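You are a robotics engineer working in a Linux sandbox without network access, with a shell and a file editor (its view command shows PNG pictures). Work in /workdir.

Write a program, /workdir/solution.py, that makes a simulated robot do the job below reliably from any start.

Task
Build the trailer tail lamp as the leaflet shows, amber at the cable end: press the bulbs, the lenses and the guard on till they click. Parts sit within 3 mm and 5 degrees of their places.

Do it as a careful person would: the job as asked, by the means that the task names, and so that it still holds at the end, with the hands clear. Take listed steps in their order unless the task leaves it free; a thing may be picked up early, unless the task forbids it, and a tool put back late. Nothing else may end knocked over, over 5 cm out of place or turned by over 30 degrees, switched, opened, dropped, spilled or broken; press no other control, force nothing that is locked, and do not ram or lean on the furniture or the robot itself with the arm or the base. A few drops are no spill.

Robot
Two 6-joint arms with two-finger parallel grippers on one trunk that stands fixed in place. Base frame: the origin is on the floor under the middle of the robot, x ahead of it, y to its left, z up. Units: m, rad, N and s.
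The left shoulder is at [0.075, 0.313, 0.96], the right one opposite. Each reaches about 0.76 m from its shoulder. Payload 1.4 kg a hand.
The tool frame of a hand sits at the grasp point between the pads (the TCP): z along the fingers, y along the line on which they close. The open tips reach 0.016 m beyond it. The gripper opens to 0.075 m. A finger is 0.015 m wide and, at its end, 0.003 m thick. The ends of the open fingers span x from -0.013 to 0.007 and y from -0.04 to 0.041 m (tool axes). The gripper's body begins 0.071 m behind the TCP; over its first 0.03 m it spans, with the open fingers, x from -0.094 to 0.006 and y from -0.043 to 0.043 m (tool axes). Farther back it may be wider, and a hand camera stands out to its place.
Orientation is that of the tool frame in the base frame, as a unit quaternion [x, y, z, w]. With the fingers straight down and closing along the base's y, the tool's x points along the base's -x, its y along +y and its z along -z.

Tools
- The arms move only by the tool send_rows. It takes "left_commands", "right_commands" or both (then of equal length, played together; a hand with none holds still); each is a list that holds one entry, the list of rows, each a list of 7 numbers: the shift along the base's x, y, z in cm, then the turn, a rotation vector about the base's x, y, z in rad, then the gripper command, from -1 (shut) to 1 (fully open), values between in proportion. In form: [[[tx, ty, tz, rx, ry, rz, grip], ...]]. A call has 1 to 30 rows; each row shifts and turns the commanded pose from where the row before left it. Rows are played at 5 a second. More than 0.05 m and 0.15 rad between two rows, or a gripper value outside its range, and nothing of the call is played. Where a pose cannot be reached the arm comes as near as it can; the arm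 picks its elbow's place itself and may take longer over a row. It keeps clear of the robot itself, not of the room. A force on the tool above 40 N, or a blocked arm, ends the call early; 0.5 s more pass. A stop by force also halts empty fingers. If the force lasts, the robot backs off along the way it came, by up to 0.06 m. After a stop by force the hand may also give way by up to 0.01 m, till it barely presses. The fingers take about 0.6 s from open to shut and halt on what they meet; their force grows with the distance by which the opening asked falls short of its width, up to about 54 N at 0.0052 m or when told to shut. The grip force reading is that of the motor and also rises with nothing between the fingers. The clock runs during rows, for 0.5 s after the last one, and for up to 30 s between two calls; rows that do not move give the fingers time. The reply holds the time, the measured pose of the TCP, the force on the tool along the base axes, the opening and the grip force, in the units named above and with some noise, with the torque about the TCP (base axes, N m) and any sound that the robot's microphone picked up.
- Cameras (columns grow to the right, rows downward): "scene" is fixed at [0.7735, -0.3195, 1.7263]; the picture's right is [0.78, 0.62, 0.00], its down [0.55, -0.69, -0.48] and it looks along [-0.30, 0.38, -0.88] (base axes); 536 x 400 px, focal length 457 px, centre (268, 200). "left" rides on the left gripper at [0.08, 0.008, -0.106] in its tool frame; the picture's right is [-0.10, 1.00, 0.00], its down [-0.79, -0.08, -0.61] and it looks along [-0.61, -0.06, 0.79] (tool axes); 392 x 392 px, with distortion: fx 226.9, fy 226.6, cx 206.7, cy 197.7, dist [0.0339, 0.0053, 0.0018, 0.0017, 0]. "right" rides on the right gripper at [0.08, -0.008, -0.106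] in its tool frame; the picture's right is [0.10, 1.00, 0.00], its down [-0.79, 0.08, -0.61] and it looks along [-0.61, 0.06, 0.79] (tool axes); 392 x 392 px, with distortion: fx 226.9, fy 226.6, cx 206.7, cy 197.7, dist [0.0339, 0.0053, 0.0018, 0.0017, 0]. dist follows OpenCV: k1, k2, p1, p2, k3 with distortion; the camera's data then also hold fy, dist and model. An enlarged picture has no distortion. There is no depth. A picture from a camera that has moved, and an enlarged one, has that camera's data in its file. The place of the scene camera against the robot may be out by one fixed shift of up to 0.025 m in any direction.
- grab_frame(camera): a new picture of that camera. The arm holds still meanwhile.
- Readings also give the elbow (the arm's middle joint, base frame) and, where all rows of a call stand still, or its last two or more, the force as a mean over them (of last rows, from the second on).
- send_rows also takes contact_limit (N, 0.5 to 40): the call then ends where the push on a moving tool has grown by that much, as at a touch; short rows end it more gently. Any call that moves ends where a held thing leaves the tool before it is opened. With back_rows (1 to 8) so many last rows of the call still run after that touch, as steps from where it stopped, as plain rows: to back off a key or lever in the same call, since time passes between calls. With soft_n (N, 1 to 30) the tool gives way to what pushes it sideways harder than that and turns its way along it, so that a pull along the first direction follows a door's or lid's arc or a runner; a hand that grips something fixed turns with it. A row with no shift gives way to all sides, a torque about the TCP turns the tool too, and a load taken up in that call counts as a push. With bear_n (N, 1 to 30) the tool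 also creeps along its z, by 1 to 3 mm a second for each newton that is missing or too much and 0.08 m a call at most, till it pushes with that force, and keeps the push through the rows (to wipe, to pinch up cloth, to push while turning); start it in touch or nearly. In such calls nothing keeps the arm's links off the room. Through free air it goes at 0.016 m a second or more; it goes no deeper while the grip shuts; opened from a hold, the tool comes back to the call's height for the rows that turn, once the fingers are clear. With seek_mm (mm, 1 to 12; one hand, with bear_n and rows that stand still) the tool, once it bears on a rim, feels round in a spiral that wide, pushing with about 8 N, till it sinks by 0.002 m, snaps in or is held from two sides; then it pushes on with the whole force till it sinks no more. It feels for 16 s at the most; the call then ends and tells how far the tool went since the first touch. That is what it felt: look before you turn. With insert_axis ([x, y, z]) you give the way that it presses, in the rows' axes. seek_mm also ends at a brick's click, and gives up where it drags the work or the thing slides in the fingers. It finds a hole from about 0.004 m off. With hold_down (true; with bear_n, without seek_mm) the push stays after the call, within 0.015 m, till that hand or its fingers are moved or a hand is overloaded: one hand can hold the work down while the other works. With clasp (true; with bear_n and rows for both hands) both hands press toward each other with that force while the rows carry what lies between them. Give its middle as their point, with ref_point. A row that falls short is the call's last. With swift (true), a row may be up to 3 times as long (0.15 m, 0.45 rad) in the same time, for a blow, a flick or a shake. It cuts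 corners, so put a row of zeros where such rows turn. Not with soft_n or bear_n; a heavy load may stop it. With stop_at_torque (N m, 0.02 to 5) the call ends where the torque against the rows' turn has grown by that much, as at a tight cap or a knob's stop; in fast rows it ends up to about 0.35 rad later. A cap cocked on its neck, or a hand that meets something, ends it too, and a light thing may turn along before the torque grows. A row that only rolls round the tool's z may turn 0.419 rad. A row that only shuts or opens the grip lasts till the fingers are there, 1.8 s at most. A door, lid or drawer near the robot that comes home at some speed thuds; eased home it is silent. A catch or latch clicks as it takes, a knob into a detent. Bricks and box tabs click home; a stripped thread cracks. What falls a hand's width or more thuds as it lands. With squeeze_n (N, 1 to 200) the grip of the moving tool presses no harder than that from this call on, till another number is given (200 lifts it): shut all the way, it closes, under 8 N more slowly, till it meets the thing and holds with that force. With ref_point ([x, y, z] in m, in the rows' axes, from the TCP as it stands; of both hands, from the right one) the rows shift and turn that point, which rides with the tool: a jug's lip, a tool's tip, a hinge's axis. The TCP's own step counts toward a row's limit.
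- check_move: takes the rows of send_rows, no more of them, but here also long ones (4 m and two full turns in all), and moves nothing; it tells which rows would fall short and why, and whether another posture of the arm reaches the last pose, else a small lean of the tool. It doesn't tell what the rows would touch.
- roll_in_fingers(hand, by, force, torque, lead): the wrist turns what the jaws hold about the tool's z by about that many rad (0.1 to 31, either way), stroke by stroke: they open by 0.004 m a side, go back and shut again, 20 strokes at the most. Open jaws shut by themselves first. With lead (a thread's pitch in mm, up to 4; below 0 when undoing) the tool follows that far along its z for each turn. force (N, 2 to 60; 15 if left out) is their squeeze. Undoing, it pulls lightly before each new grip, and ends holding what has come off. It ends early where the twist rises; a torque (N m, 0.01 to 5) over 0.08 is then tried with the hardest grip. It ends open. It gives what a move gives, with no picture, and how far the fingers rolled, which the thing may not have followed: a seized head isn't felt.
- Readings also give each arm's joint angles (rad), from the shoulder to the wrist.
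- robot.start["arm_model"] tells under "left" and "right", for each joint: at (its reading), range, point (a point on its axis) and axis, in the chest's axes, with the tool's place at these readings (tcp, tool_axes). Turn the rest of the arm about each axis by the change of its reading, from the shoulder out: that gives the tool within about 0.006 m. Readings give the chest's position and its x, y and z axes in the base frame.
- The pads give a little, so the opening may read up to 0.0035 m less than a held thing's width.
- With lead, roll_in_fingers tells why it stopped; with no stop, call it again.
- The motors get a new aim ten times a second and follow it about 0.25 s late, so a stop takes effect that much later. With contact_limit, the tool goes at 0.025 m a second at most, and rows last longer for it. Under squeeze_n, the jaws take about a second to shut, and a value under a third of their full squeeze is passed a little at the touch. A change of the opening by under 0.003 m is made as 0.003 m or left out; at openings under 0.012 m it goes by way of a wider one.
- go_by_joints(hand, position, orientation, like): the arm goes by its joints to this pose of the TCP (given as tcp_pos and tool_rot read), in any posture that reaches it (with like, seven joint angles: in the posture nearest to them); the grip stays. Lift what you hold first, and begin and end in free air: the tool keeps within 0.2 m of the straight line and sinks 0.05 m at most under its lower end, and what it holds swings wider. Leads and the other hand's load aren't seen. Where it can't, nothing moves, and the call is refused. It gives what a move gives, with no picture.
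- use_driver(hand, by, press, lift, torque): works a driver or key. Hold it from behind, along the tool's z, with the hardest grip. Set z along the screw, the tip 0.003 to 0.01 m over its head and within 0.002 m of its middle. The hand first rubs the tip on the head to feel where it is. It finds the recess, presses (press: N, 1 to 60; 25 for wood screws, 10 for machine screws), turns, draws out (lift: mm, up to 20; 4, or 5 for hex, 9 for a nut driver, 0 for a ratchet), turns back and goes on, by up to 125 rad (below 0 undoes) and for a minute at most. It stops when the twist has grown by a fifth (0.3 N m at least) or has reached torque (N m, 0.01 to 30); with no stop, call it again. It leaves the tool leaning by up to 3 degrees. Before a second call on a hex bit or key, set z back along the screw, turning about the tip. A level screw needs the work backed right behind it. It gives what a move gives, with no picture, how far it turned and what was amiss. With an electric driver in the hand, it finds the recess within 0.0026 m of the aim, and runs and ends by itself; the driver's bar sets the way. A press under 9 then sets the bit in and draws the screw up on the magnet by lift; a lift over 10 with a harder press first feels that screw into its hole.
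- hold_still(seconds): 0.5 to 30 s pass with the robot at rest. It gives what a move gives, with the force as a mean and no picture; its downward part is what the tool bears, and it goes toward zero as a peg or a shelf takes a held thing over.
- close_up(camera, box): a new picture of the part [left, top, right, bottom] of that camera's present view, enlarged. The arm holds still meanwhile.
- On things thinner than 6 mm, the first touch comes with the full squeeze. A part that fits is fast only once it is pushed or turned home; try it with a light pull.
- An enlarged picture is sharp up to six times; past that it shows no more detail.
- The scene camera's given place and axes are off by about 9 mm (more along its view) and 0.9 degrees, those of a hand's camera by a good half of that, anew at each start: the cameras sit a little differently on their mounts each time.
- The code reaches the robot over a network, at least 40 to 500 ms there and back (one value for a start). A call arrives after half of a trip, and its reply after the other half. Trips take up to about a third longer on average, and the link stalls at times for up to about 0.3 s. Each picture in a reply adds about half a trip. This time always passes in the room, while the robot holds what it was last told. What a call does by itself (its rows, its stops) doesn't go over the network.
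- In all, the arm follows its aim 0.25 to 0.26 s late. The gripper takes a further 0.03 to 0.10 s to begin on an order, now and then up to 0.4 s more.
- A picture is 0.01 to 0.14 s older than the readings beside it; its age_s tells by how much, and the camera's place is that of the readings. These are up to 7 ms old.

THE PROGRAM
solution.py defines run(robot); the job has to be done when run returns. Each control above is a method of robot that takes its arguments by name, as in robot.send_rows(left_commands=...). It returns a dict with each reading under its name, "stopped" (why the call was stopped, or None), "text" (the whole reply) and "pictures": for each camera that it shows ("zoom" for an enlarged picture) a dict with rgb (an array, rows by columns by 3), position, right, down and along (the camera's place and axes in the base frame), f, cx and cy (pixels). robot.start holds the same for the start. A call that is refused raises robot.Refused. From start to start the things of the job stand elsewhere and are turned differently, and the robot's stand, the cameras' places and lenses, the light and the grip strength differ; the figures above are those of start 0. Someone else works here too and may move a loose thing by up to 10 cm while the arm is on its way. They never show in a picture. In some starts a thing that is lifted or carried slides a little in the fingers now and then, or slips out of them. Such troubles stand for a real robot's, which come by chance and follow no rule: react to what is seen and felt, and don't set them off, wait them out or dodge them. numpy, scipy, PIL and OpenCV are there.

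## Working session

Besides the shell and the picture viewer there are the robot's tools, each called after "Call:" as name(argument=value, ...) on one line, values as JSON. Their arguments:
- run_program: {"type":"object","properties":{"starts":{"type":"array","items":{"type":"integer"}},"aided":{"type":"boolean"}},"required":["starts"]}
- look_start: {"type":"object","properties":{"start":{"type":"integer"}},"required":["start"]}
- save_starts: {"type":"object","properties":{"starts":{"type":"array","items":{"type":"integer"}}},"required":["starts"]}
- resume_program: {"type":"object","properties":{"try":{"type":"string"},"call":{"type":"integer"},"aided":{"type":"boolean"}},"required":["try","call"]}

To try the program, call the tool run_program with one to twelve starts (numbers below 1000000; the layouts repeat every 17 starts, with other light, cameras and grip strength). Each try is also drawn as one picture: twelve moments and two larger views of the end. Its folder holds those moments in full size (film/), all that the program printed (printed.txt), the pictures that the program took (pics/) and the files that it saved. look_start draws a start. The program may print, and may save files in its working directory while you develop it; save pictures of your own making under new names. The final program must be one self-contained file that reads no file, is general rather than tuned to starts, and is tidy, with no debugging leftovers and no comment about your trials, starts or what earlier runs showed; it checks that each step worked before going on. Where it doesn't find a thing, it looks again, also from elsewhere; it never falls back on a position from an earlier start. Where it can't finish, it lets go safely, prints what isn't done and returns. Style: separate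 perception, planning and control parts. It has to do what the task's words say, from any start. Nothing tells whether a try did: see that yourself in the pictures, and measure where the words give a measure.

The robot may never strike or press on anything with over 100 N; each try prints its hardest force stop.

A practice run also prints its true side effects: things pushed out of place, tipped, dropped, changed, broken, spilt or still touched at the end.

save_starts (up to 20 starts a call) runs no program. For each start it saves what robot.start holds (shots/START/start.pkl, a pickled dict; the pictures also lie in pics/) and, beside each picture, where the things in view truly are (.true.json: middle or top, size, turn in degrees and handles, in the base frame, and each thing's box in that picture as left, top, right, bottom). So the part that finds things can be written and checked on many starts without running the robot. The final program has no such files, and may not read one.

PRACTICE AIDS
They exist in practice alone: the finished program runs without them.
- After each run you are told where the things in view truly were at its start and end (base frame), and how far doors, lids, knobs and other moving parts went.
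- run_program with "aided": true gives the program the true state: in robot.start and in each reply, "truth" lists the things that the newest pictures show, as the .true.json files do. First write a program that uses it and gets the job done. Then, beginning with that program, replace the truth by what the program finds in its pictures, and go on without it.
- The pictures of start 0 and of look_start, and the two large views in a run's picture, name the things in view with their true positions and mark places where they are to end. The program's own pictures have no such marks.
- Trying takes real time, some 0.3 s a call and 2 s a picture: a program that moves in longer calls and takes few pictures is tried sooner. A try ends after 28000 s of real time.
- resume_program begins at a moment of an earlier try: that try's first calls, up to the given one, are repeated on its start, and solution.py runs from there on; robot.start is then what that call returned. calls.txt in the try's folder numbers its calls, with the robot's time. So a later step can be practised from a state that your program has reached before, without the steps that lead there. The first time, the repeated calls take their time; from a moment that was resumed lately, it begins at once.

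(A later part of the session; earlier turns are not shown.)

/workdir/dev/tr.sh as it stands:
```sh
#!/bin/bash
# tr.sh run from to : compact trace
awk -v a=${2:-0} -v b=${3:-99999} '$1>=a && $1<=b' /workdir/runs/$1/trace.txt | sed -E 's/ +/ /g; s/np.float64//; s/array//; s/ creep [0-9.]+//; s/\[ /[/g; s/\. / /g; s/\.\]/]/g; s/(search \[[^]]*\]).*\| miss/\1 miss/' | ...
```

```bash
cd /workdir && cat src/p5a_arm.py src/p5b_scout.py
```

```text
# ======================================================================================================
# Control, 1: one arm
# ======================================================================================================

FINGERTIPS = [(0, 0, FINGER[0, 0])]


class Setback(Exception):
    """A step did not work; it may be tried again."""


class Blocked(Setback):
    """The hand has come down on something that was not known to be there."""


@dataclass
class Load:
    part: Thing
    hold: Hold          # as the planner takes it to be
    tcp: np.ndarray     # in the part's frame, as last seen
    firm: bool          # whether the hold is good enough to fit the part
    measured: bool = False  # whether it has been seen since it last touched anything
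    refusals: int = 0   # how often it would not go in, held like this


def mosaic(robot, camera, count):
    """A camera's whole view, put together from count x count enlarged parts."""
    size = np.array(robot.start["pictures"][camera]["rgb"].shape[1::-1])
    tile = size / count + 2
    corners = [np.array(cell) / (count - 1) * (size - tile) for cell in itertools.product(range(count), repeat=2)]
    boxes = [[int(round(v)) for v in (*corner, *corner + tile)] for corner in corners]
    return stitch([robot.close_up(camera=camera, box=box)["pictures"]["zoom"] for box in boxes])


def close_up(robot, camera, whole, centre, radius):
    """An enlarged picture of a ball about centre; whole is the camera's present view, or one taken from the same place."""
    half = np.clip(radius * whole.scale(centre), whole.size[1] / 12, whole.size[1] / 2)
    middle = np.clip(whole.project(centre), half, whole.size - half)
    return robot.close_up(camera=camera, box=[int(round(v)) for v in (*middle - half, *middle + half)])["pictures"]["zoom"]


class Arm:
    """Moves one arm to true poses, closing the loop on its readings, and takes its pictures."""
    # The joints come to rest where expected only if each has just moved one way, against its friction and its play.
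    RUN_UP = 0.026      # the way down that does this for the joints that bear the weight
    SWAY = np.array([0.02, 0, 0, 0, 0.03, 0.03])     # the turns that do it for the others
    STIFFNESS = np.array([80, 80, 80, 15, 10, 10])  # of the joints, in N m per rad
    HARDEST_PUSH = 35.0

    def __init__(self, robot, side):
        self.robot, self.side = robot, side
        self.lag = np.zeros(6)      # how far the joints stay short of their command on the way down
        self.load, self.grip, self.clicks = None, 1.0, 0
        self.read(robot.start)
        self.command = forward(side, self.q)
        self.model = ArmModel(side, inverse(self.command) @ given_pose(robot.start["pictures"][side]))

    def read(self, reply):
        """Takes in a reply's readings; the joint angles are refined by the finer reading of the TCP."""
        azimuth, shoulder, _, elbow, pitch, yaw, roll = reply[self.side + "_joint angles"]
        mirror = -1 if self.side == "left" else 1
        q = np.array([mirror * azimuth, shoulder, elbow, pitch, -mirror * (np.pi / 2 - yaw), mirror * roll])
        points, axes, tcp = skeleton(self.side, q)
        jacobian = np.r_[np.cross(axes, tcp[:3, 3] - points).T / 0.0001, axes.T / 0.0008, np.eye(6) / 0.0007]
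        turn = Rotation.from_quat(reply[self.side + "_tool_rot"]).as_matrix() @ tcp[:3, :3].T
        error = np.r_[(reply[self.side + "_tcp_pos"] - tcp[:3, 3]) / 0.0001, rot_log(turn) / 0.0008, np.zeros(6)]
        self.q, self.width = q + np.linalg.lstsq(jacobian, error, rcond=None)[0], reply[self.side + "_width"]
        self.force = np.array(reply[self.side + "_contact_force"])
        self.clicks += any(word in str(reply.get("heard")) for word in ("snap", "click"))

    @property
    def tcp(self):
        return self.model.tcp(self.q)

    @property
    def load_points(self):
        return apply(inverse(self.load.tcp), self.load.part.shape.points) if self.load else NO_LOAD

    def send(self, poses, **options):
        """Plays commanded poses, given in the frame of the readings."""
        rows, last = [], self.command
        for m in poses:
            shift, turn = m[:3, 3] - last[:3, 3], rot_log(m[:3, :3] @ last[:3, :3].T)
            parts = int(max(np.linalg.norm(shift) / 0.045, np.linalg.norm(turn) / 0.14)) + 1
            row = [float(v) for v in (*shift * 100 / parts, *turn / parts, self.grip)]
            rows += [(row, blend(last, m, (k + 1) / parts)) for k in range(parts)]
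            last = m
        for first in range(0, len(rows), 30):
            batch = rows[first:first + 30]
            reply = self.robot.send_rows(**{self.side + "_commands": [[row for row, _ in batch]]}, **options)
            self.read(reply)
            if reply["stopped"] or "out of reach" in reply["text"]:
                self.command = forward(self.side, self.q)
                raise Setback(f"the {self.side} arm was stopped: {reply['stopped'] or 'out of reach'}")
            self.command = batch[-1][1]

    def drive(self, postures):
        """Goes through postures, a row for each, and gives the arm time to come to rest."""
        if not np.isfinite(postures).all():
            raise Setback(f"the {self.side} arm does not reach that far")
        poses = forward(self.side, np.clip(postures, JOINT_LOW + 0.002, JOINT_HIGH - 0.002))
        self.send([*poses, *[poses[-1]] * 3])

    def follow(self, waypoints):
        """Goes through joint waypoints, easing in and out."""
        corners = np.array([self.q, *waypoints])
        lengths = np.r_[0, np.cumsum(joint_distance(corners[1:], corners[:-1]) + 1e-6)]
        t = np.linspace(0, 1, int(lengths[-1] / 0.1) + 3)[1:]
        marks = lengths[-1] * (0.5 * t + 0.25 * (1 - np.cos(np.pi * t)))
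        path = np.array([np.interp(marks, lengths, joint) for joint in corners.T]).T
        self.drive(np.r_[path + np.outer(1 - t, self.lag) + np.outer(t, self.SWAY),
                         corners[-1] + np.outer((1, 0.7, 0.4, 0.15, 0), self.SWAY)])
        self.lag = np.clip(corners[-1] - self.q, -0.06, 0.06)

    def glide(self, tcp, *heights, step=0.004):
        """Goes from height to height on the way up from a working pose."""
        marks = [np.linspace(a, b, int(abs(b - a) / step) + 2)[1:] for a, b in zip(heights, heights[1:])]
        self.drive(self.model.joints(lifted(self.model, tcp, np.concatenate([heights[:1], *marks]))) + self.lag)

    def miss(self, tcp, points):
        """How far points that ride with the hand are from where they would be at this pose: sideways, and above."""
        errors = apply(self.tcp, points) - apply(tcp, points)
        return np.hypot(*errors.T[:2]).max(), errors[:, 2].mean()

    def settle(self, tcp, height, points, tolerance):
        """Comes down to a height above a working pose, again and again, till the points are in their places."""
        goal = lifted(self.model, tcp, height)
        way = self.model.joints(lifted(self.model, tcp, height + self.RUN_UP * np.r_[0.5, 1, np.linspace(1, 0, 8)]))
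        reach = flat_distance(goal[:3, 3], ARM_FOOT[self.side])
        way = way[-1] + (way - way[-1]) * np.interp(reach, (0.42, 0.6), (1, 2))     # friction grows with the load
        sway = np.where(way[1] - way[-1] < -0.005, -self.SWAY, self.SWAY)
        sway[1] = min(0, way[-1, 1] - way[1, 1] - 0.05)     # near full stretch the shoulder hardly turns on the way down
        way += np.outer((0.5, 1, 1, 0.75, 0.5, 0.25, 0, 0, 0, 0), sway)
        lag, before = self.lag, np.inf
        for attempt, gain in enumerate((1.0, 0.7, 0.6, 0.5, 0.5, 0.5, 0.5, 0.5, 0.5, 0.5)):
            self.drive(way + self.lag)
            sideways, above = self.miss(goal, points)
            if max(sideways, abs(above) / 3) < tolerance * max(1, attempt / 3):
                return
            if above > max(0.006, 0.7 * before) and self.force[2] > 8:
                self.lag = lag
                self.glide(tcp, height, RISE)
                raise Blocked(f"something is in the way of the {self.side} hand")
            self.lag, before = np.clip(self.lag - gain * (self.q - way[-1]), -0.1, 0.1), abs(above)
        raise Setback(f"the {self.side} hand does not come to rest where it should")

    def lower(self, tcp, start, end, points, drift=np.inf):
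        """Goes down from one height to another, and on till the points are there, are borne, or drift off sideways."""
        self.glide(tcp, start, end, step=0.003)
        goal, depth = lifted(self.model, tcp, end), end
        for _ in range(3):
            sideways, above = self.miss(goal, points)
            if not 0.001 < above < 0.016 or sideways > drift or depth < end - 0.008:
                break
            self.glide(tcp, depth, depth - min(above, 0.005), step=0.002)
            depth -= min(above, 0.005)
        return self.miss(goal, points)

    def shares(self, point):
        """How far each joint has to be sent beyond its place for each newton with which a point of the hand is to push.

        A command that just went deeper would also push sideways.
        """
        joints, axes, read = skeleton(self.side, self.q)
        return np.cross(axes, apply(read, point) - joints) / self.STIFFNESS[:, None]

    def drag(self, tcp, shift):
        """Bears lightly on what is under the fingertips, and goes by shift."""
        way = self.model.joints(shifted(tcp, np.outer(np.r_[0, 0, 0, np.linspace(0, 1, 8)], shift)))
        self.drive(way + self.lag - self.shares(FINGERTIPS[0]) @ (3 * UP))

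    def push(self, tcp, point):
        """Pushes straight down with a point that rides with the hand, ever harder till there is a click; then eases off."""
        start, clicks, force, shares = backward(self.side, self.command), self.clicks, np.zeros(3), self.shares(point)
        while self.clicks == clicks and np.linalg.norm(self.force) < self.HARDEST_PUSH and force[2] > -40:
            drift = apply(self.tcp, point) - apply(tcp, point)
            if drift[2] < -0.012 or np.hypot(*drift[:2]) > 0.007:
                break
            force -= np.r_[np.clip(400 * drift[:2], -1, 1), 2.5]
            self.drive([start + shares @ force])
        self.drive(start + np.outer(np.linspace(1, 0, 6), shares @ force))

    def relax(self):
        """Takes the command back to where the arm is."""
        self.drive([self.q + self.lag])

    def open(self, width):
        self.grip = float(np.clip(2 * width / FULL_OPENING - 1, -1, 1))
        self.send([self.command])

    def shut(self, squeeze):
        self.grip = -1.0
        self.send([self.command], squeeze_n=squeeze)

    def as_view(self, picture):
        blinds = [solid.placed(inverse(self.model.mount)) for solid in hand_solids(self.width)]
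        return View(picture, self.model, self.q, blinds)

    def view(self):
        return self.as_view(self.robot.grab_frame(camera=self.side)["pictures"][self.side])

    def fine_view(self):
        return self.as_view(mosaic(self.robot, self.side, 2))

    def close_view(self, centre, radius):
        whole = self.as_view(self.robot.start["pictures"][self.side])
        if radius * whole.scale(centre) > whole.size[1] / 2:
            return self.fine_view()
        return self.as_view(close_up(self.robot, self.side, whole, centre, radius))


# ======================================================================================================
# Control, 2: getting about, and looking
# ======================================================================================================

class Scout:
    """Takes one arm at a time about the bench, and keeps track of what stands where."""

    def __init__(self, robot):
        self.robot, self.bench = robot, Bench()
        self.arms = {side: Arm(robot, side) for side in SIDES}
        self.planner = Planner(self.bench, {side: arm.model for side, arm in self.arms.items()})
        self.lookouts = []      # the places from which the bench has been searched
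        self.overlooked = None  # the housing's pose, if it has just been found anew
        self.scene_pose = given_pose(robot.start["pictures"]["scene"])
        self.scene_credit = 0   # how many more alarms the scene camera may raise; none till it is located

    def travel(self, arm, goal):
        """Takes an arm to a posture, with the other one parked."""
        for other in self.arms.values():
            if other is not arm:
                self.park(other)
        self.move(arm, goal)

    def park(self, arm):
        if joint_distance(arm.q, PARKED[arm.side]) > 0.15:
            self.move(arm, PARKED[arm.side])

    def move(self, arm, goal):
        waypoints = [goal]
        if self.bench.housing:
            waypoints = route(self.planner.relief(), arm.model, arm.q, goal, arm.width, arm.load_points)
        if waypoints is None:
            raise Setback(f"there is no free way for the {arm.side} arm")
        arm.follow(waypoints)

    def trunk_solids(self, arm):
        return [solid.placed(arm.model.foot) for solid in TRUNK]

    def robot_solids(self, but=None):
        return self.trunk_solids(but or self.arms["left"]) + [solid for arm in self.arms.values() if arm is not but
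                                                              for solid in arm_solids(arm.model, arm.q)]

    def scene_view(self, picture):
        view = View(picture)
        view.locate(self.scene_pose @ inverse(given_pose(self.robot.start["pictures"]["scene"])) @ view.given)
        return view

    def overview(self):
        """The scene camera's whole view, with both arms out of it."""
        for arm in self.arms.values():
            self.park(arm)
        return self.scene_view(mosaic(self.robot, "scene", 3))

    def survey(self):
        """Finds the housing, and whatever else the scene camera shows."""
        view = self.overview()
        fit = find_housing(view, (0.45, 0), 0.55)
        if fit is None:
            return self.sweep_for_housing()
        self.bench.move_housing(fit.pose)
        correction = self.bench.housing.pose @ inverse(fit.pose)
        self.scene_pose, self.scene_credit = correction @ self.scene_pose, 6
        view.locate(correction @ view.pose)
        self.bench.search(view, self.bench.housing.middle, 0.62, self.robot_solids())

    def guard_has_moved(self, arm):
        """Checks on the guard, which is tall and easily upset, if the hand is near it. In doubt, it is sought anew."""
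        bench, posture = self.bench, arm.q
        guard = next((part for part in bench.parts_near(arm.tcp[:3, 3], 0.24) if part.shape is GUARD), None)
        if guard is None or not self.scene_credit:
            return False
        whole, solids = self.scene_view(self.robot.start["pictures"]["scene"]), self.robot_solids() + bench.solids(but=[guard])
        if whole.shows(apply(guard.pose, GUARD.points), solids).mean() < 0.25:
            return False
        view = self.scene_view(close_up(self.robot, "scene", whole, guard.middle, 0.17))
        starts = spun(guard.pose, guard.middle, np.linspace(-0.04, 0.04, 3))
        if best_fit(view, GUARD, starts, 0.015, [0.01] * 3 + [0.02, 0.02, 0.1], solids).support > 0.62:
            return False
        view = self.overview()
        bench.lose(guard)
        bench.search(view, guard.middle, 0.2, self.robot_solids())
        self.hunt([GUARD], most_looks=4)
        self.scene_credit -= 1
        if not any(np.abs(apply(inverse(guard.pose) @ found.pose, GUARD.feet)[:, 1]).max() < 0.012
                   and gap(found.pose, guard.pose)[0] < 0.015 for found in bench.stock(GUARD)):
            return True
        self.travel(arm, posture)
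        return False

    def sweep_for_housing(self):
        """Looks for the housing with each hand in turn, high above the bench."""
        for azimuth, arm in itertools.product((0.0, -0.6, 0.6), self.arms.values()):
            self.travel(arm, np.r_[azimuth, PARKED[arm.side][1:]])
            fit = find_housing(arm.fine_view(), ARM_FOOT[arm.side] + rot_z(azimuth) @ (0.4, 0, 0), 0.35)
            if fit:
                return self.bench.move_housing(fit.pose)
        raise Setback("the housing was not found")

    def overlook_housing(self, arm):
        """Finds the housing anew, from high above it: the view and the fit."""
        housing, used = self.bench.housing, []
        points = apply(housing.pose, HOUSING.SPINE)
        for _ in range(3):
            choice = self.planner.viewpoint(points, np.array([1, 1, 1, 2, 1, 1, 1]), [arm.side], used)
            if choice:
                self.travel(arm, choice[1])
                view = arm.fine_view()
                fit = find_housing(view, housing.middle, 0.2, self.bench.mounted(), [housing.pose])
                if fit:
                    return view, fit
                used.append(view.eye)
        raise Setback(f"the {arm.side} hand does not see the housing")

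    def calibrate(self, arm):
        """Learns where an arm's hand and camera truly are, from pictures of the housing."""
        def learn(view, fit):
            if fit.support > 0.5:
                model.learn(view.q, bench.housing.pose, view.from_world @ fit.pose, fit.covariance)
            return view, fit

        model, bench = arm.model, self.bench
        other = next(each.model for each in self.arms.values() if each is not arm)
        model.forget(other)
        known, (view, fit) = bench.housing.pose, self.overlook_housing(arm)
        if gap(fit.pose, known)[0] > 0.07:
            bench.move_housing(fit.pose)
        sightings, starts = [learn(view, fit)], bench.housing.pose @ pose(rot_z(np.linspace(-0.08, 0.08, 5)))
        for q in self.planner.sighting_postures(arm.side, arm.q, 10):
            self.travel(arm, q)
            view = arm.view()
            fit = best_fit(view, HOUSING, starts, 0.03, [0.02] * 3 + [0.08] * 3, bench.solids(but=[bench.housing]))
            sightings.append(learn(view, fit))
        views, fits = zip(*sightings)
        counted = count_wells(views, fits)
        if counted is not fits:
            model.forget(other)
            bench.move_housing(counted[0].pose if gap(counted[0].pose, known)[0] > 0.07 else known)
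            for view, fit in zip(views, counted):
                learn(view, fit)
        if model.agreeing() < 7:
            bench.move_housing(known)
            raise Setback(f"the {arm.side} hand's pictures of the housing disagree")
        model.ready = True
        if not other.ready:
            other.forget(model)

    def hunt(self, shapes, most_looks=14):
        """Looks about, mostly with the hands' cameras, till nothing of these shapes is missing."""
        for count in range(most_looks):
            missing = [shape for shape, _ in self.bench.missing() if shape in shapes and (shape is not LEAFLET or count < 3)]
            if not missing:
                break
            if count == 4:
                self.bench.search(self.overview(), self.bench.housing.middle, 0.62, self.robot_solids())
                continue
            chances = self.planner.chances(dict.fromkeys(missing))
            choice = self.planner.viewpoint(SEARCH_GRID, chances, used=self.lookouts[-8:])
            if choice:
                side, q, middle = choice
                arm = self.arms[side]
                if not arm.model.ready:
                    self.calibrate(arm)
                self.travel(arm, q)
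                view = arm.fine_view()
                self.bench.search(view, middle, 0.35, self.robot_solids(but=arm))
                self.lookouts.append(view.eye)
            self.bench.looks += 0.2 * (chances > 0.5 * chances.max())

    def look_at_housing(self, arm):
        """The housing's pose as this hand sees it from where it is; None if it had to go and find it anew.

        If it has just been found anew and is still not made out from here, that find has to do.
        """
        bench = self.bench
        fit = bench.refit_housing(arm.view(), Thing(arm.load.part.shape, arm.tcp @ inverse(arm.load.tcp)).solids if arm.load else [])
        seen = fit.pose if fit.support > 0.45 else self.overlooked
        self.overlooked = self.overlook_housing(arm)[1].pose if seen is None else None
        bench.move_housing(self.overlooked if seen is None else seen)
        return seen

    def is_hidden(self, arm, part):
        """Whether the trunk or another thing stands between a hand's camera and a part."""
        points, eye = part.middle + 0.01 * CORNERS, arm.model.camera(arm.q)[:3, 3]
        solids = [solid for solid in self.trunk_solids(arm) + self.bench.screens(part) if not solid.holds(part.middle, 0.003)]
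        return np.any([solid.hides(points, eye) for solid in solids], 0).mean() > 0.5

    def look_at(self, arm, part, reach=0.018):
        """A part's pose and colour as this hand sees them, near where it is known to be; None if it is not there."""
        def fit_near(m):
            starts = spun(m, apply(m, shape.middle), np.unique(np.linspace(-swing, swing, 7)))
            return best_fit(view, shape, starts, reach, spread, solids, 0.0007, 0.04)

        shape, lying = part.shape, abs(part.pose[2, 2]) < 0.9
        view = arm.close_view(part.middle, 1.2 * shape.size + reach)
        swing = 0.08 if shape is GUARD else 0.6 * lying
        spread = (0.008, 0.008, min(0.0025, 3 * shape.height_doubt), 0.01, 0.01, 0.1)
        solids = self.trunk_solids(arm)[:1] + self.bench.screens(part)
        fit = fit_near(part.pose)
        if fit.quality < 0.8 and shape is not GUARD:    # it may point another way, or be nearer or farther
            nearer = np.outer((-0.012, -0.006, 0.006, 0.012), unit((view.eye - part.middle) * (1, 1, 0)))
            others = spun(part.pose, part.middle, circle(6)[1:]) if lying else shifted(part.pose, nearer)
            other = max(map(fit_near, others), key=lambda each: each.quality)
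            fit = other if other.quality > fit.quality + 0.03 else fit
        if fit.quality < 0.55 and fit.support < 0.6:
            return None
        return Thing(shape, fit.pose, colour_of(view, shape, fit.pose))

    def look_in_well(self, arm, bulb, seat):
        """The pose of a bulb that has been put on a seat, as this hand sees it."""
        return bulb_in_well(arm.close_view(seat[:3, 3], 0.08), seat, self.bench.screens(bulb), 0.1).pose

    def look_in_hand(self, arm):
        """Measures how the load sits between the fingers. Once that is known, only a plain change counts."""
        load, tcp = arm.load, arm.tcp
        shape, expected = load.part.shape, tcp @ inverse(load.tcp)
        view = arm.close_view(apply(expected, shape.middle), 1.2 * shape.size + 0.008)
        fit, changed = part_in_hand(view, shape, expected, tcp, load.firm, self.bench.solids())
        if changed or fit.support > 0.5 and not load.measured:
            load.tcp, load.measured = inverse(fit.pose) @ tcp, True
        if np.greater(gap(load.tcp, load.hold.tcp), (0.005, 0.15)).any():
            load.hold = Hold(load.tcp, load.hold.width, load.hold.opening)
```

```bash
cd /workdir && grep -A4 "TEXT.*left the tool" runs/*/trace.txt | grep -v SETBACK | sed 's/  */ /g; s/runs.//; s/.trace.txt//' | cut -c1-150; grep -l "crash" runs/*/trace.txt; W=200 dev/tr.sh 046_start110 190 225
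```

```text
021_start20: 217 TEXT ['stopped in row 16 (right hand): the held thing left the tool; the commanded pose is now the measured one']
021_start20- 217 !!! LOST reflector [ 636.1 -280. 772.2]
021_start20- 222 search [ 626. -280. 760.] lea0.90(704,-445) gua0.85(545,-408) lena0.87(309,-597) lenr0.83(471,-622) lenr0.84(623,-727) lenc0.82(610,-
021_start20- 222 FETCH None
--
028_start34: 129 TEXT ['stopped in row 5 (left hand): the held thing left the tool; the commanded pose is now the measured one']
028_start34- 129 !!! LOST reflector [484.2 450.7 842.1]
028_start34- 136 search [467. 472. 760.] lea0.96(671,217) gua0.93(515,181) lenr0.87(626,-82) lena0.92(622,-200) lenr0.90(716,-103) lenc0.77(657,28) bl
028_start34- 136 FETCH left cost 0.1 tilt 32 az -21 at [474. 453. 740.] w 46
--
028_start40: 317 TEXT ['stopped in row 12 (right hand): the held thing left the tool; the commanded pose is now the measured one']
028_start40- 317 !!! LOST bulb [365.3 -80.4 785.7]
028_start40- 323 search [ 375. -114. 760.] lea0.96(703,-249) gua0.92(587,-263) lenr0.87(468,-604) lena0.86(352,-588) lenr0.83(580,-662) lenc0.79(599,-
028_start40- 323 FETCH right cost 0.8 tilt -23 az -61 at [341. -28. 752.] w 24
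--
030_start46: 267 TEXT ['stopped in row 1 (left hand): the held thing left the tool; the commanded pose is now the measured one']
030_start46- 267 FETCH left cost 7.6 tilt -4 az 72 at [254. 90. 752.] w 40
030_start46- 271 fit bulb sup 0.14 q 0.15 [-3.7 -7.6 -0.2] [ -0. -0. -582.] creep 0.5
030_start46- 271 !!! LOST bulb [254.4 90. 752. ]
--
032_start46: 294 TEXT ['stopped in row 1 (left hand): the held thing left the tool; the commanded pose is now the measured one']
032_start46- 294 FETCH right cost 7.1 tilt 45 az 112 at [254. 90. 752.] w 27
032_start46- 299 scene guard 0.96 [0. 0.2 0.2]
032_start46- 301 fit bulb sup 0.16 q 0.15 [ 5.7 -28.6 -1.3] [ -0. -0. -22.] creep 0.2
--
034_start63: 289 TEXT ['heard: thud', 'stopped in row 29 (left hand): the held thing left the tool; the commanded pose is now the measured one']
034_start63- 289 PUT left cost inf tilt -15 az -107 at [448. 5. 794.] w 38
034_start63- 289 LAY left cost 3.8 tilt 1 az 15 at [315. 341. 752.] w 38
034_start63- 291 scene guard 0.92 [-0. 0.6 -1.4]
--
038_start66: 95 TEXT ['stopped in row 5 (left hand): the held thing left the tool; the commanded pose is now the measured one']
038_start66- 95 !!! LOST reflector [343.5 468.7 861.8]
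038_start66- 102 search [341. 477. 760.] lea0.80(624,162) gua0.87(530,147) lenr0.92(682,-220) lenr0.93(520,-161) lena0.92(636,-115) lenc0.82(704,-64) 
038_start66- 102 FETCH left cost 0.0 tilt 21 az 46 at [339. 474. 740.] w 46
--
038_start66: 742 TEXT ['heard: thud', 'stopped in row 30 (left hand): the held thing left the tool; the commanded pose is now the measured one']
038_start66- 742 !!! LOST guard [311.2 177.4 905.6]
038_start66- 748 search [303. 243. 760.] lea0.80(624,162) blo0.93(343,-20) | miss ['guard'] cpu 1
038_start66- 754 search [268. 42. 760.] lea0.80(624,162) blo0.93(343,-20) | miss ['guard'] cpu 1
--
038_start76: 403 TEXT ['stopped in row 24 (right hand): the held thing left the tool; the commanded pose is now the measured one']
038_start76- 403 PUT right cost inf tilt 11 az -177 at [403. 120. 794.] w 40
038_start76- 403 LAY right cost 3.4 tilt 9 az -10 at [ 553. -148. 752.] w 40
038_start76- 405 fit bulb sup 0.18 q 0.12 [ 1.6 -1.2 0.9] [ 1. -3. -17.] creep 0.4
--
043_start66: 765 TEXT ['stopped in row 10 (left hand): the held thing left the tool; the commanded pose is now the measured one']
043_start66- 765 !!! LOST guard [302.9 164.5 781.1]
043_start66- 771 search [261. 195. 760.] lea0.80(624,162) blo0.93(343,-20) gua0.75(301,168) | miss [] cpu 5
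043_start66- 771 FETCH left cost 3.1 tilt 0 az 8 at [302. 168. 757.] w 6
--
043_start66: 788 TEXT ['stopped in row 14 (left hand): the held thing left the tool; the commanded pose is now the measured one']
043_start66- 788 !!! LOST guard [299.3 168.7 797.6]
043_start66- 795 search [260. 197. 760.] lea0.80(624,162) blo0.93(343,-20) gua0.73(304,172) | miss [] cpu 5
043_start66- 795 FETCH left cost 3.1 tilt 0 az 0 at [304. 173. 757.] w 6
--
046_start108: 205 TEXT ['stopped in row 7 (right hand): the held thing left the tool; the commanded pose is now the measured one']
046_start108- 205 !!! LOST bulb [ 317.8 -308.7 867.4]
046_start108- 206 TEXT ['heard: crash']
046_start108- 211 search [ 337. -317. 760.] lea0.82(701,-276) gua0.86(580,-298) lena0.89(341,-618) lenr0.86(457,-637) lenr0.88(569,-696) lenc0.82(591,
runs/046_start108/trace.txt
 193 miss 0.9/1.1 | v 0.7/1.6 0.8/0.4 0.8/0.4 1.0/-0.4
 193 FETCH right cost 0.1 tilt 32 az 56 at [640 -182 754] w 46
 196 fit reflector sup 0.07 q 0.07 [-11.4 21 2.8] [0 -2 -0]
 196 fit reflector sup 0.07 q 0.06 [5.6 7.9 0.9] [0 -1 -0]
 196 fit reflector sup 0.11 q 0.07 [7.9 10.9 2.4] [-1 0 0]
 196 fit reflector sup 0.07 q 0.06 [-17.7 1.6 -0.2] [-0 -0 -0]
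 196 fit reflector sup 0.07 q 0.07 [-16.8 6.6 -0.1] [-0 -1 -0]
 196 !!! LOST reflector [640.2 -181.7 754.3]
 196 !!! SETBACK the reflector is not where it was
 201 search [652 -192 760] miss ['reflector'] cpu 4
 207 search [543 -164 760] miss ['reflector'] cpu 4
 213 search [768 -206 760] miss [] cpu 5
 213 FETCH None
 213 CLEAR None
 213 !!! LOST reflector [923.6 -259.1 763 ]
 213 !!! SETBACK no reflector for this place can be taken
 218 search [788 -277 760] miss ['reflector'] cpu 6
 223 search [791 -155 760] miss [] cpu 6
 223 FETCH None
 223 CLEAR None
 223 !!! LOST reflector [856.7 -389.8 740 ]
 223 !!! SETBACK no reflector for this place can be taken
```

```bash
cd /workdir && cat src/p4a_room.py
```

```text
# ======================================================================================================
# Planning, 1: room for the hand
# ======================================================================================================

TALLEST_PART = 0.062
RISE = 0.055    # the hand comes and goes straight up and down by this much, and looks from there


class Relief:
    """The height of whatever stands on the bench, on a grid."""
    STEP, CORNER, CELLS = 0.002, np.array([0.0, -1.0]), np.array([550, 1000])

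    def __init__(self, solids):
        self.maps = {0: np.full(self.CELLS[::-1], BENCH_Z, np.float32)}
        for solid in solids:
            cells = self.cells(solid.points)
            low, high = cells.min(0), cells.max(0) + 1
            covered = cv2.fillConvexPoly(np.zeros((high - low)[::-1], np.uint8), cv2.convexHull(cells - low), 1)
            rows, columns = np.nonzero(covered)
            places = (np.c_[columns, rows] + low) * self.STEP + self.CORNER
            roof = solid.planes[solid.planes[:, 2] > 0.05]
            top = (-(places @ roof[:, :2].T + roof[:, 3]) / roof[:, 2]).min(1)
            np.maximum.at(self.maps[0], (rows + low[1], columns + low[0]), top)

    def cells(self, points):
        return np.clip((points[..., :2] - self.CORNER) / self.STEP + 0.5, 0, self.CELLS - 1).astype(np.int32)

    def headroom(self, points, margin):
        """How far the lowest of each set of points is above all that stands within margin of it."""
        steps = round(margin / self.STEP)
        if steps not in self.maps:
            square = cv2.dilate(self.maps[0], np.ones((3, 3), np.uint8), iterations=(steps + 1) // 2)
            self.maps[steps] = cv2.dilate(square, cv2.getStructuringElement(cv2.MORPH_CROSS, (3, 3)), iterations=steps // 2)
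        cells = self.cells(points)
        return (points[..., 2] - self.maps[steps][cells[..., 1], cells[..., 0]]).min(-1)


def finger_points(width, depths):
    """Points on the edges of both fingers, in the tool frame, for each of a stack of openings."""
    z, back, thick = FINGER[::-1].T
    half = np.asarray(width)[..., None, None] / 2
    edges = np.array([(x, side * y, depth, side) for depth in depths for side in (-1, 1)
                      for x in np.linspace(np.interp(depth, z, back), FINGER_FRONT, 3)
                      for y in (-0.005 if depth > 0 else 0, np.interp(depth, z, thick))])
    return edges[:, :3] + half * edges[:, 3:] * (0, 1, 0)


def finger_ends(tcp, width):
    return apply(tcp, finger_points(width, (0.016, 0.008, 0, -0.01, -0.02, -0.03)))


BODY_POINTS = np.array([*itertools.product(np.linspace(-0.098, 0.007, 5), np.linspace(-0.047, 0.047, 4), [-0.064]),
                        *PALM.points, (0.03, 0, -0.116), (0.055, 0, -0.116),
                        *((x, y, z) for x, z in ((0.091, -0.1), (0.107, -0.12), (0.087, -0.135)) for y in (-0.021, 0, 0.021))])


def hand_body(tcp, width):
    return np.concatenate([apply(tcp, BODY_POINTS), apply(tcp, finger_points(width, (-0.041, -0.054)))], -2)


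def arm_headroom(relief, model, q, margin):
    """The headroom of the forearm and of the wrist's motors, taken as balls."""
    joints, axes, _ = skeleton(model.side, q + model.offsets(q))
    balls = np.stack([joints[..., 2:4, :].mean(-2), joints[..., 3, :], joints[..., 4, :],
                      joints[..., 4, :] - 0.07 * axes[..., 4, :]], -2)
    return relief.headroom(apply(model.foot, balls), 0.044 + margin) - 0.048


def trunk_room(model, q, width):
    """How much more than needed the hand is off the robot's trunk: as the robot reckons it, and truly."""
    rooms = []
    for tcp, needed in ((forward(model.side, q), 0.019), (forward(model.side, q + model.offsets(q)), 0.01)):
        points = np.concatenate([hand_body(tcp, width), apply(tcp, finger_points(width, (0.016, -0.01)))], -2)
        rooms += [solid.distance(points).min(-1) - needed for solid in TRUNK]
    return np.min(rooms, axis=0)


def lifted(model, tcp, height):
    """The pose this high on the way up from a working pose. Close to the trunk, that way bends away from it."""
    slant = np.interp((inverse(model.foot) @ tcp)[..., 0, 3], (0.205, 0.23), (0.8, 0))
    return shifted(tcp, np.multiply.outer(height, UP) + np.multiply.outer(slant * np.maximum(0, height - 0.012), (1, 0, 0)))


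def working_cost(relief, model, tcp, width):
    """How awkward each of a stack of working poses is; infinite if the hand does not fit or reach."""
    midway = lifted(model, tcp, 0.025)
    q, raised = model.joints(tcp), model.joints(lifted(model, tcp, RISE))
    room = np.minimum(joint_room(q), joint_room(raised) + 0.02)
    swerve = np.abs((midway - tcp)[:, 0, 3] * tcp[:, 0, 1])
    cost = 2 * np.maximum(0, 1 - room / 0.35) ** 2 + 2 * np.maximum(0, 1 - q[:, 2]) + 200 * swerve
    cost = np.where((room > 0.04) & (swerve < 0.006), cost, np.inf)
    left = np.nonzero(cost < np.inf)[0]
    ends, body = finger_ends(tcp[left], width[left]), hand_body(tcp[left], width[left])
    tightness, clear = np.full(len(left), np.inf), np.arange(len(left))
    for margin, price in ((0.002, 2.5), (0.004, 1.0), (0.006, 0.4), (0.01, 0.0)):
        clear = clear[(relief.headroom(ends[clear], margin) > 0.002) & (relief.headroom(body[clear], 2 * margin) > 1.5 * margin)]
        tightness[clear] = price
    cost[left] += tightness
    left = left[tightness < np.inf]
    room = np.min([*(trunk_room(model, each, width[left]) for each in (q[left], model.joints(midway[left]), raised[left])),
                   arm_headroom(relief, model, q[left], 0.012)], axis=0)
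    fits = (room > 0) & (relief.headroom(finger_ends(midway[left], width[left]), 0.002) > 0.002)
    sight = np.linspace(model.camera(raised[left])[:, :3, 3], tcp[left, :3, 3], 12, axis=1)[:, :8]
    cost[left] += np.where(fits, np.maximum(0, 1.5 - room / 0.015) + 3 * (relief.headroom(sight, 0.006) < 0), np.inf)
    return cost


def travel_room(relief, model, q, width, load, margin=0.02):
    """The headroom at each of a stack of postures: over the relief, and also over any part that it may lack."""
    tcp = model.tcp(q)
    points = np.concatenate([hand_body(tcp, width), apply(tcp, np.r_[finger_points(width, (0.016, -0.01)), load])], -2)
    room = np.minimum(relief.headroom(points, margin), arm_headroom(relief, model, q, margin))
    return room, np.minimum(room, points[..., 2].min(-1) - BENCH_Z - TALLEST_PART)


def joint_distance(a, b):
    return np.abs((a - b) * (1.6, 1.4, 1.2, 1, 1, 0.8)).max(-1)


def ladder(model, q, width):
    """Postures that lead away from q: straight up as far as that goes, then drawn in. Also how many are straight."""
    raised = model.joints(lifted(model, model.tcp(q), np.arange(0.02, 0.15, 0.02)))
    fine = (joint_room(raised) > 0.015) & (trunk_room(model, np.nan_to_num(raised), width) > 0.007)
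    rungs = np.r_[[q], raised[np.cumprod(fine) > 0]]
    drawn_in = np.r_[q[0], PARKED[model.side][1:]]
    return np.r_[rungs, np.linspace(rungs[-1], drawn_in, 4)[1:]], len(rungs)


def route(relief, model, start, goal, width, load):
    """Joint waypoints from start to goal that keep well above the relief; None if there are none.

    load: the points of what is held, in the tool frame.
    """
    def price(a, b):
        q = np.moveaxis(np.linspace(*np.broadcast_arrays(a, b), 20), 0, -2)
        room, safe_room = travel_room(relief, model, q, width, load)
        tightest = np.minimum(room, trunk_room(model, q, width) - 0.007).min(-1)
        strides = np.linalg.norm(np.diff(model.tcp(q)[..., :2, 3], axis=-2), axis=-1)
        lowness = np.maximum(0, 0.03 - safe_room) + 2 * np.maximum(0, 0.03 - room)
        return (joint_distance(a, b) + 500 * (strides * lowness[..., 1:]).sum(-1)
                + 150 * np.maximum(0, 0.025 - safe_room.min(-1)) + 2000 * np.maximum(0, -tightest))

    ladders = []
    for end in (start, goal):
        rungs, straight = ladder(model, end, width)
        steps = np.r_[joint_distance(rungs[:straight - 1], rungs[1:straight]), price(rungs[straight - 1:-1], rungs[straight:])]
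        ladders.append((rungs, np.r_[0, np.cumsum(steps)]))
    (up, up_price), (down, down_price) = ladders
    total = up_price[:, None] + price(up[:, None], down[None]) + down_price
    i, j = np.unravel_index(total.argmin(), total.shape)
    return [*up[1:i + 1], *down[j::-1]] if total[i, j] < 25 else None


def viewpoints(relief, model, point, distances):
    """Postures from which the hand's camera has a point in the free part of its picture."""
    rots = hand_rot(circle(24)[:, None], np.linspace(-0.4, 0.8, 7)).reshape(-1, 3, 3)
    eyes = point - np.multiply.outer(distances, turned(rots @ model.mount[:3, :3], unit(np.array([0, -0.35, 1]))))
    q = model.joints(pose(rots, eyes - turned(rots, model.mount[:3, 3]))).reshape(-1, 6)
    q = q[joint_room(q) > 0.1]
    return q[(travel_room(relief, model, q, FULL_OPENING, NO_LOAD, 0.04)[1] > 0.04) & (trunk_room(model, q, FULL_OPENING) > 0.022)]


def clearness(camera, points, solids):
    """How well a hand's camera sees each point, from 0 to 1. The hand itself fills the lower part of its picture."""
    x, y, z = apply(inverse(camera), points).T
    inside = np.clip(np.min([0.75 * z - np.abs(x), 0.78 * z + y, -0.08 * z - y], axis=0) / 0.03, 0, 1)
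    for solid in solids:
        inside[solid.hides(points, camera[:3, 3])] = 0
    return inside * np.minimum(1, 0.36 * (camera[2, 3] - points[:, 2]) / (x * x + y * y + z * z)) ** 2
```

```bash
cd /workdir && grep -n "search\|FETCH\|===\|LAY\|PUT\|CLEAR\|DRAG" runs/046_start110/trace.txt | sed 's/  */ /g' | cut -c1-330 | head -60
```

```text
2: 13 search [397. 207. 760.] lea0.93(684,277) gua0.85(510,255) lenr0.91(501,38) lena0.92(456,-158) lenr0.88(653,-199) lenc0.85(622,-104) ref0.84(463,582) ref0.83(476,493) ref0.78(590,377) ref0.57(629,-170) | miss ['block', 'bulbamber', 'bulbclear'] cpu 9
117: 75 search [268. 202. 760.] lea0.93(684,277) gua0.85(510,255) lenr0.91(501,38) lena0.92(456,-158) lenr0.88(653,-199) lenc0.85(622,-104) ref0.84(463,582) ref0.83(476,493) ref0.78(590,377) ref0.57(629,-170) blo0.76(283,206) bula0.84(283,178) bulc0.95(282,234) bulc0.82(325,304) bulc0.72(332,108) | miss [] cpu 6
118: 75 === FIT reflector -0.102 t=205
119: 75 FETCH left cost 0.0 tilt 12 az -13 at [463. 582. 740.] w 46
127: 87 PUT left cost 0.0 tilt 12 az -89 at [396. 309. 769.] w 46
141: 100 === FIT reflector -0.034 t=264
142: 100 FETCH left cost 0.0 tilt 12 az -23 at [477. 493. 740.] w 46
151: 112 PUT left cost 0.0 tilt 12 az -89 at [397. 241. 769.] w 46
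166: 133 === FIT reflector 0.034 t=326
167: 133 FETCH left cost 0.0 tilt 22 az -3 at [591. 378. 740.] w 46
176: 145 PUT left cost 0.0 tilt 22 az -89 at [397. 173. 769.] w 46
191: 161 === FIT reflector 0.102 t=383
192: 161 FETCH right cost 2.7 tilt 41 az -48 at [ 629. -170. 740.] w 46
204: 171 FETCH None
205: 171 CLEAR ('lens', 'right cost 0.7 tilt 41 az -45 at [ 654. -199. 740.] w 56')
221: 193 FETCH right cost 0.1 tilt 32 az 56 at [ 640. -182. 754.] w 46
229: 201 search [ 652. -192. 760.] lea0.93(684,277) gua0.85(510,255) lenr0.91(501,38) lena0.92(456,-158) lenc0.85(622,-104) blo0.76(283,206) bula0.84(283,178) bulc0.95(282,234) bulc0.82(325,304) bulc0.72(332,108) lenr0.88(407,-23) | miss ['reflector'] cpu 4
230: 207 search [ 543. -164. 760.] lea0.93(684,277) gua0.85(510,255) lenr0.91(501,38) lena0.92(456,-158) lenc0.85(622,-104) blo0.76(283,206) bula0.84(283,178) bulc0.95(282,234) bulc0.82(325,304) bulc0.72(332,108) lenr0.88(407,-23) | miss ['reflector'] cpu 4
231: 213 search [ 768. -206. 760.] lea0.93(684,277) gua0.85(510,255) lenr0.91(501,38) lena0.92(456,-158) lenc0.85(622,-104) blo0.76(283,206) bula0.84(283,178) bulc0.95(282,234) bulc0.82(325,304) bulc0.72(332,108) lenr0.88(407,-23) ref0.63(923,-259) | miss [] cpu 5
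232: 213 FETCH None
233: 213 CLEAR None
236: 218 search [ 788. -277. 760.] lea0.93(684,277) gua0.85(510,255) lenr0.91(501,38) lena0.92(456,-158) lenc0.85(622,-104) blo0.76(283,206) bula0.84(283,178) bulc0.95(282,234) bulc0.82(325,304) bulc0.72(332,108) lenr0.88(407,-23) | miss ['reflector'] cpu 6
237: 223 search [ 791. -155. 760.] lea0.93(684,277) gua0.85(510,255) lenr0.91(501,38) lena0.92(456,-158) lenc0.85(622,-104) blo0.76(283,206) bula0.84(283,178) bulc0.95(282,234) bulc0.82(325,304) bulc0.72(332,108) lenr0.88(407,-23) ref0.54(856,-389) | miss [] cpu 6
238: 223 FETCH None
239: 223 CLEAR None
242: 228 search [ 786. -396. 760.] lea0.93(684,277) gua0.85(510,255) lenr0.91(501,38) lena0.92(456,-158) lenc0.85(622,-104) blo0.76(283,206) bula0.84(283,178) bulc0.95(282,234) bulc0.82(325,304) bulc0.72(332,108) lenr0.88(407,-23) | miss ['reflector'] cpu 7
243: 233 search [ 794. -438. 760.] lea0.93(684,277) gua0.85(510,255) lenr0.91(501,38) lena0.92(456,-158) lenc0.85(622,-104) blo0.76(283,206) bula0.84(283,178) bulc0.95(282,234) bulc0.82(325,304) bulc0.72(332,108) lenr0.88(407,-23) ref0.60(1000,-574) | miss [] cpu 7
244: 233 FETCH None
245: 233 CLEAR None
248: 238 search [ 789. -561. 760.] lea0.93(684,277) gua0.85(510,255) lenr0.91(501,38) lena0.92(456,-158) lenc0.85(622,-104) blo0.76(283,206) bula0.84(283,178) bulc0.95(282,234) bulc0.82(325,304) bulc0.72(332,108) lenr0.88(407,-23) ref0.52(764,-770) | miss [] cpu 7
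249: 238 FETCH None
250: 238 CLEAR None
253: 243 search [ 753. -722. 760.] lea0.93(684,277) gua0.85(510,255) lenr0.91(501,38) lena0.92(456,-158) lenc0.85(622,-104) blo0.76(283,206) bula0.84(283,178) bulc0.95(282,234) bulc0.82(325,304) bulc0.72(332,108) lenr0.88(407,-23) ref0.53(713,-700) | miss [] cpu 5
254: 243 FETCH None
255: 243 CLEAR None
258: 248 search [ 732. -685. 760.] lea0.93(684,277) gua0.85(510,255) lenr0.91(501,38) lena0.92(456,-158) lenc0.85(622,-104) blo0.76(283,206) bula0.84(283,178) bulc0.95(282,234) bulc0.82(325,304) bulc0.72(332,108) lenr0.88(407,-23) ref0.66(887,-830) | miss [] cpu 6
259: 248 FETCH None
260: 248 CLEAR None
263: 253 search [ 784. -710. 760.] lea0.93(684,277) gua0.85(510,255) lenr0.91(501,38) lena0.92(456,-158) lenc0.85(622,-104) blo0.76(283,206) bula0.84(283,178) bulc0.95(282,234) bulc0.82(325,304) bulc0.72(332,108) lenr0.88(407,-23) ref0.53(671,-804) | miss [] cpu 6
264: 253 FETCH None
265: 253 CLEAR None
268: 258 search [ 666. -726. 760.] lea0.93(684,277) gua0.85(510,255) lenr0.91(501,38) lena0.92(456,-158) lenc0.85(622,-104) blo0.76(283,206) bula0.84(283,178) bulc0.95(282,234) bulc0.82(325,304) bulc0.72(332,108) lenr0.88(407,-23) ref0.52(465,-937) | miss [] cpu 6
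269: 258 FETCH None
270: 258 CLEAR None
273: 264 search [ 463. -728. 760.] lea0.93(684,277) gua0.85(510,255) lenr0.91(501,38) lena0.92(456,-158) lenc0.85(622,-104) blo0.76(283,206) bula0.84(283,178) bulc0.95(282,234) bulc0.82(325,304) bulc0.72(332,108) lenr0.88(407,-23) ref0.53(694,-761) | miss [] cpu 6
274: 264 FETCH None
275: 264 CLEAR None
278: 269 search [ 696. -724. 760.] lea0.93(684,277) gua0.85(510,255) lenr0.91(501,38) lena0.92(456,-158) lenc0.85(622,-104) blo0.76(283,206) bula0.84(283,178) bulc0.95(282,234) bulc0.82(325,304) bulc0.72(332,108) lenr0.88(407,-23) ref0.57(715,-784) | miss [] cpu 6
279: 269 FETCH None
280: 269 CLEAR None
```

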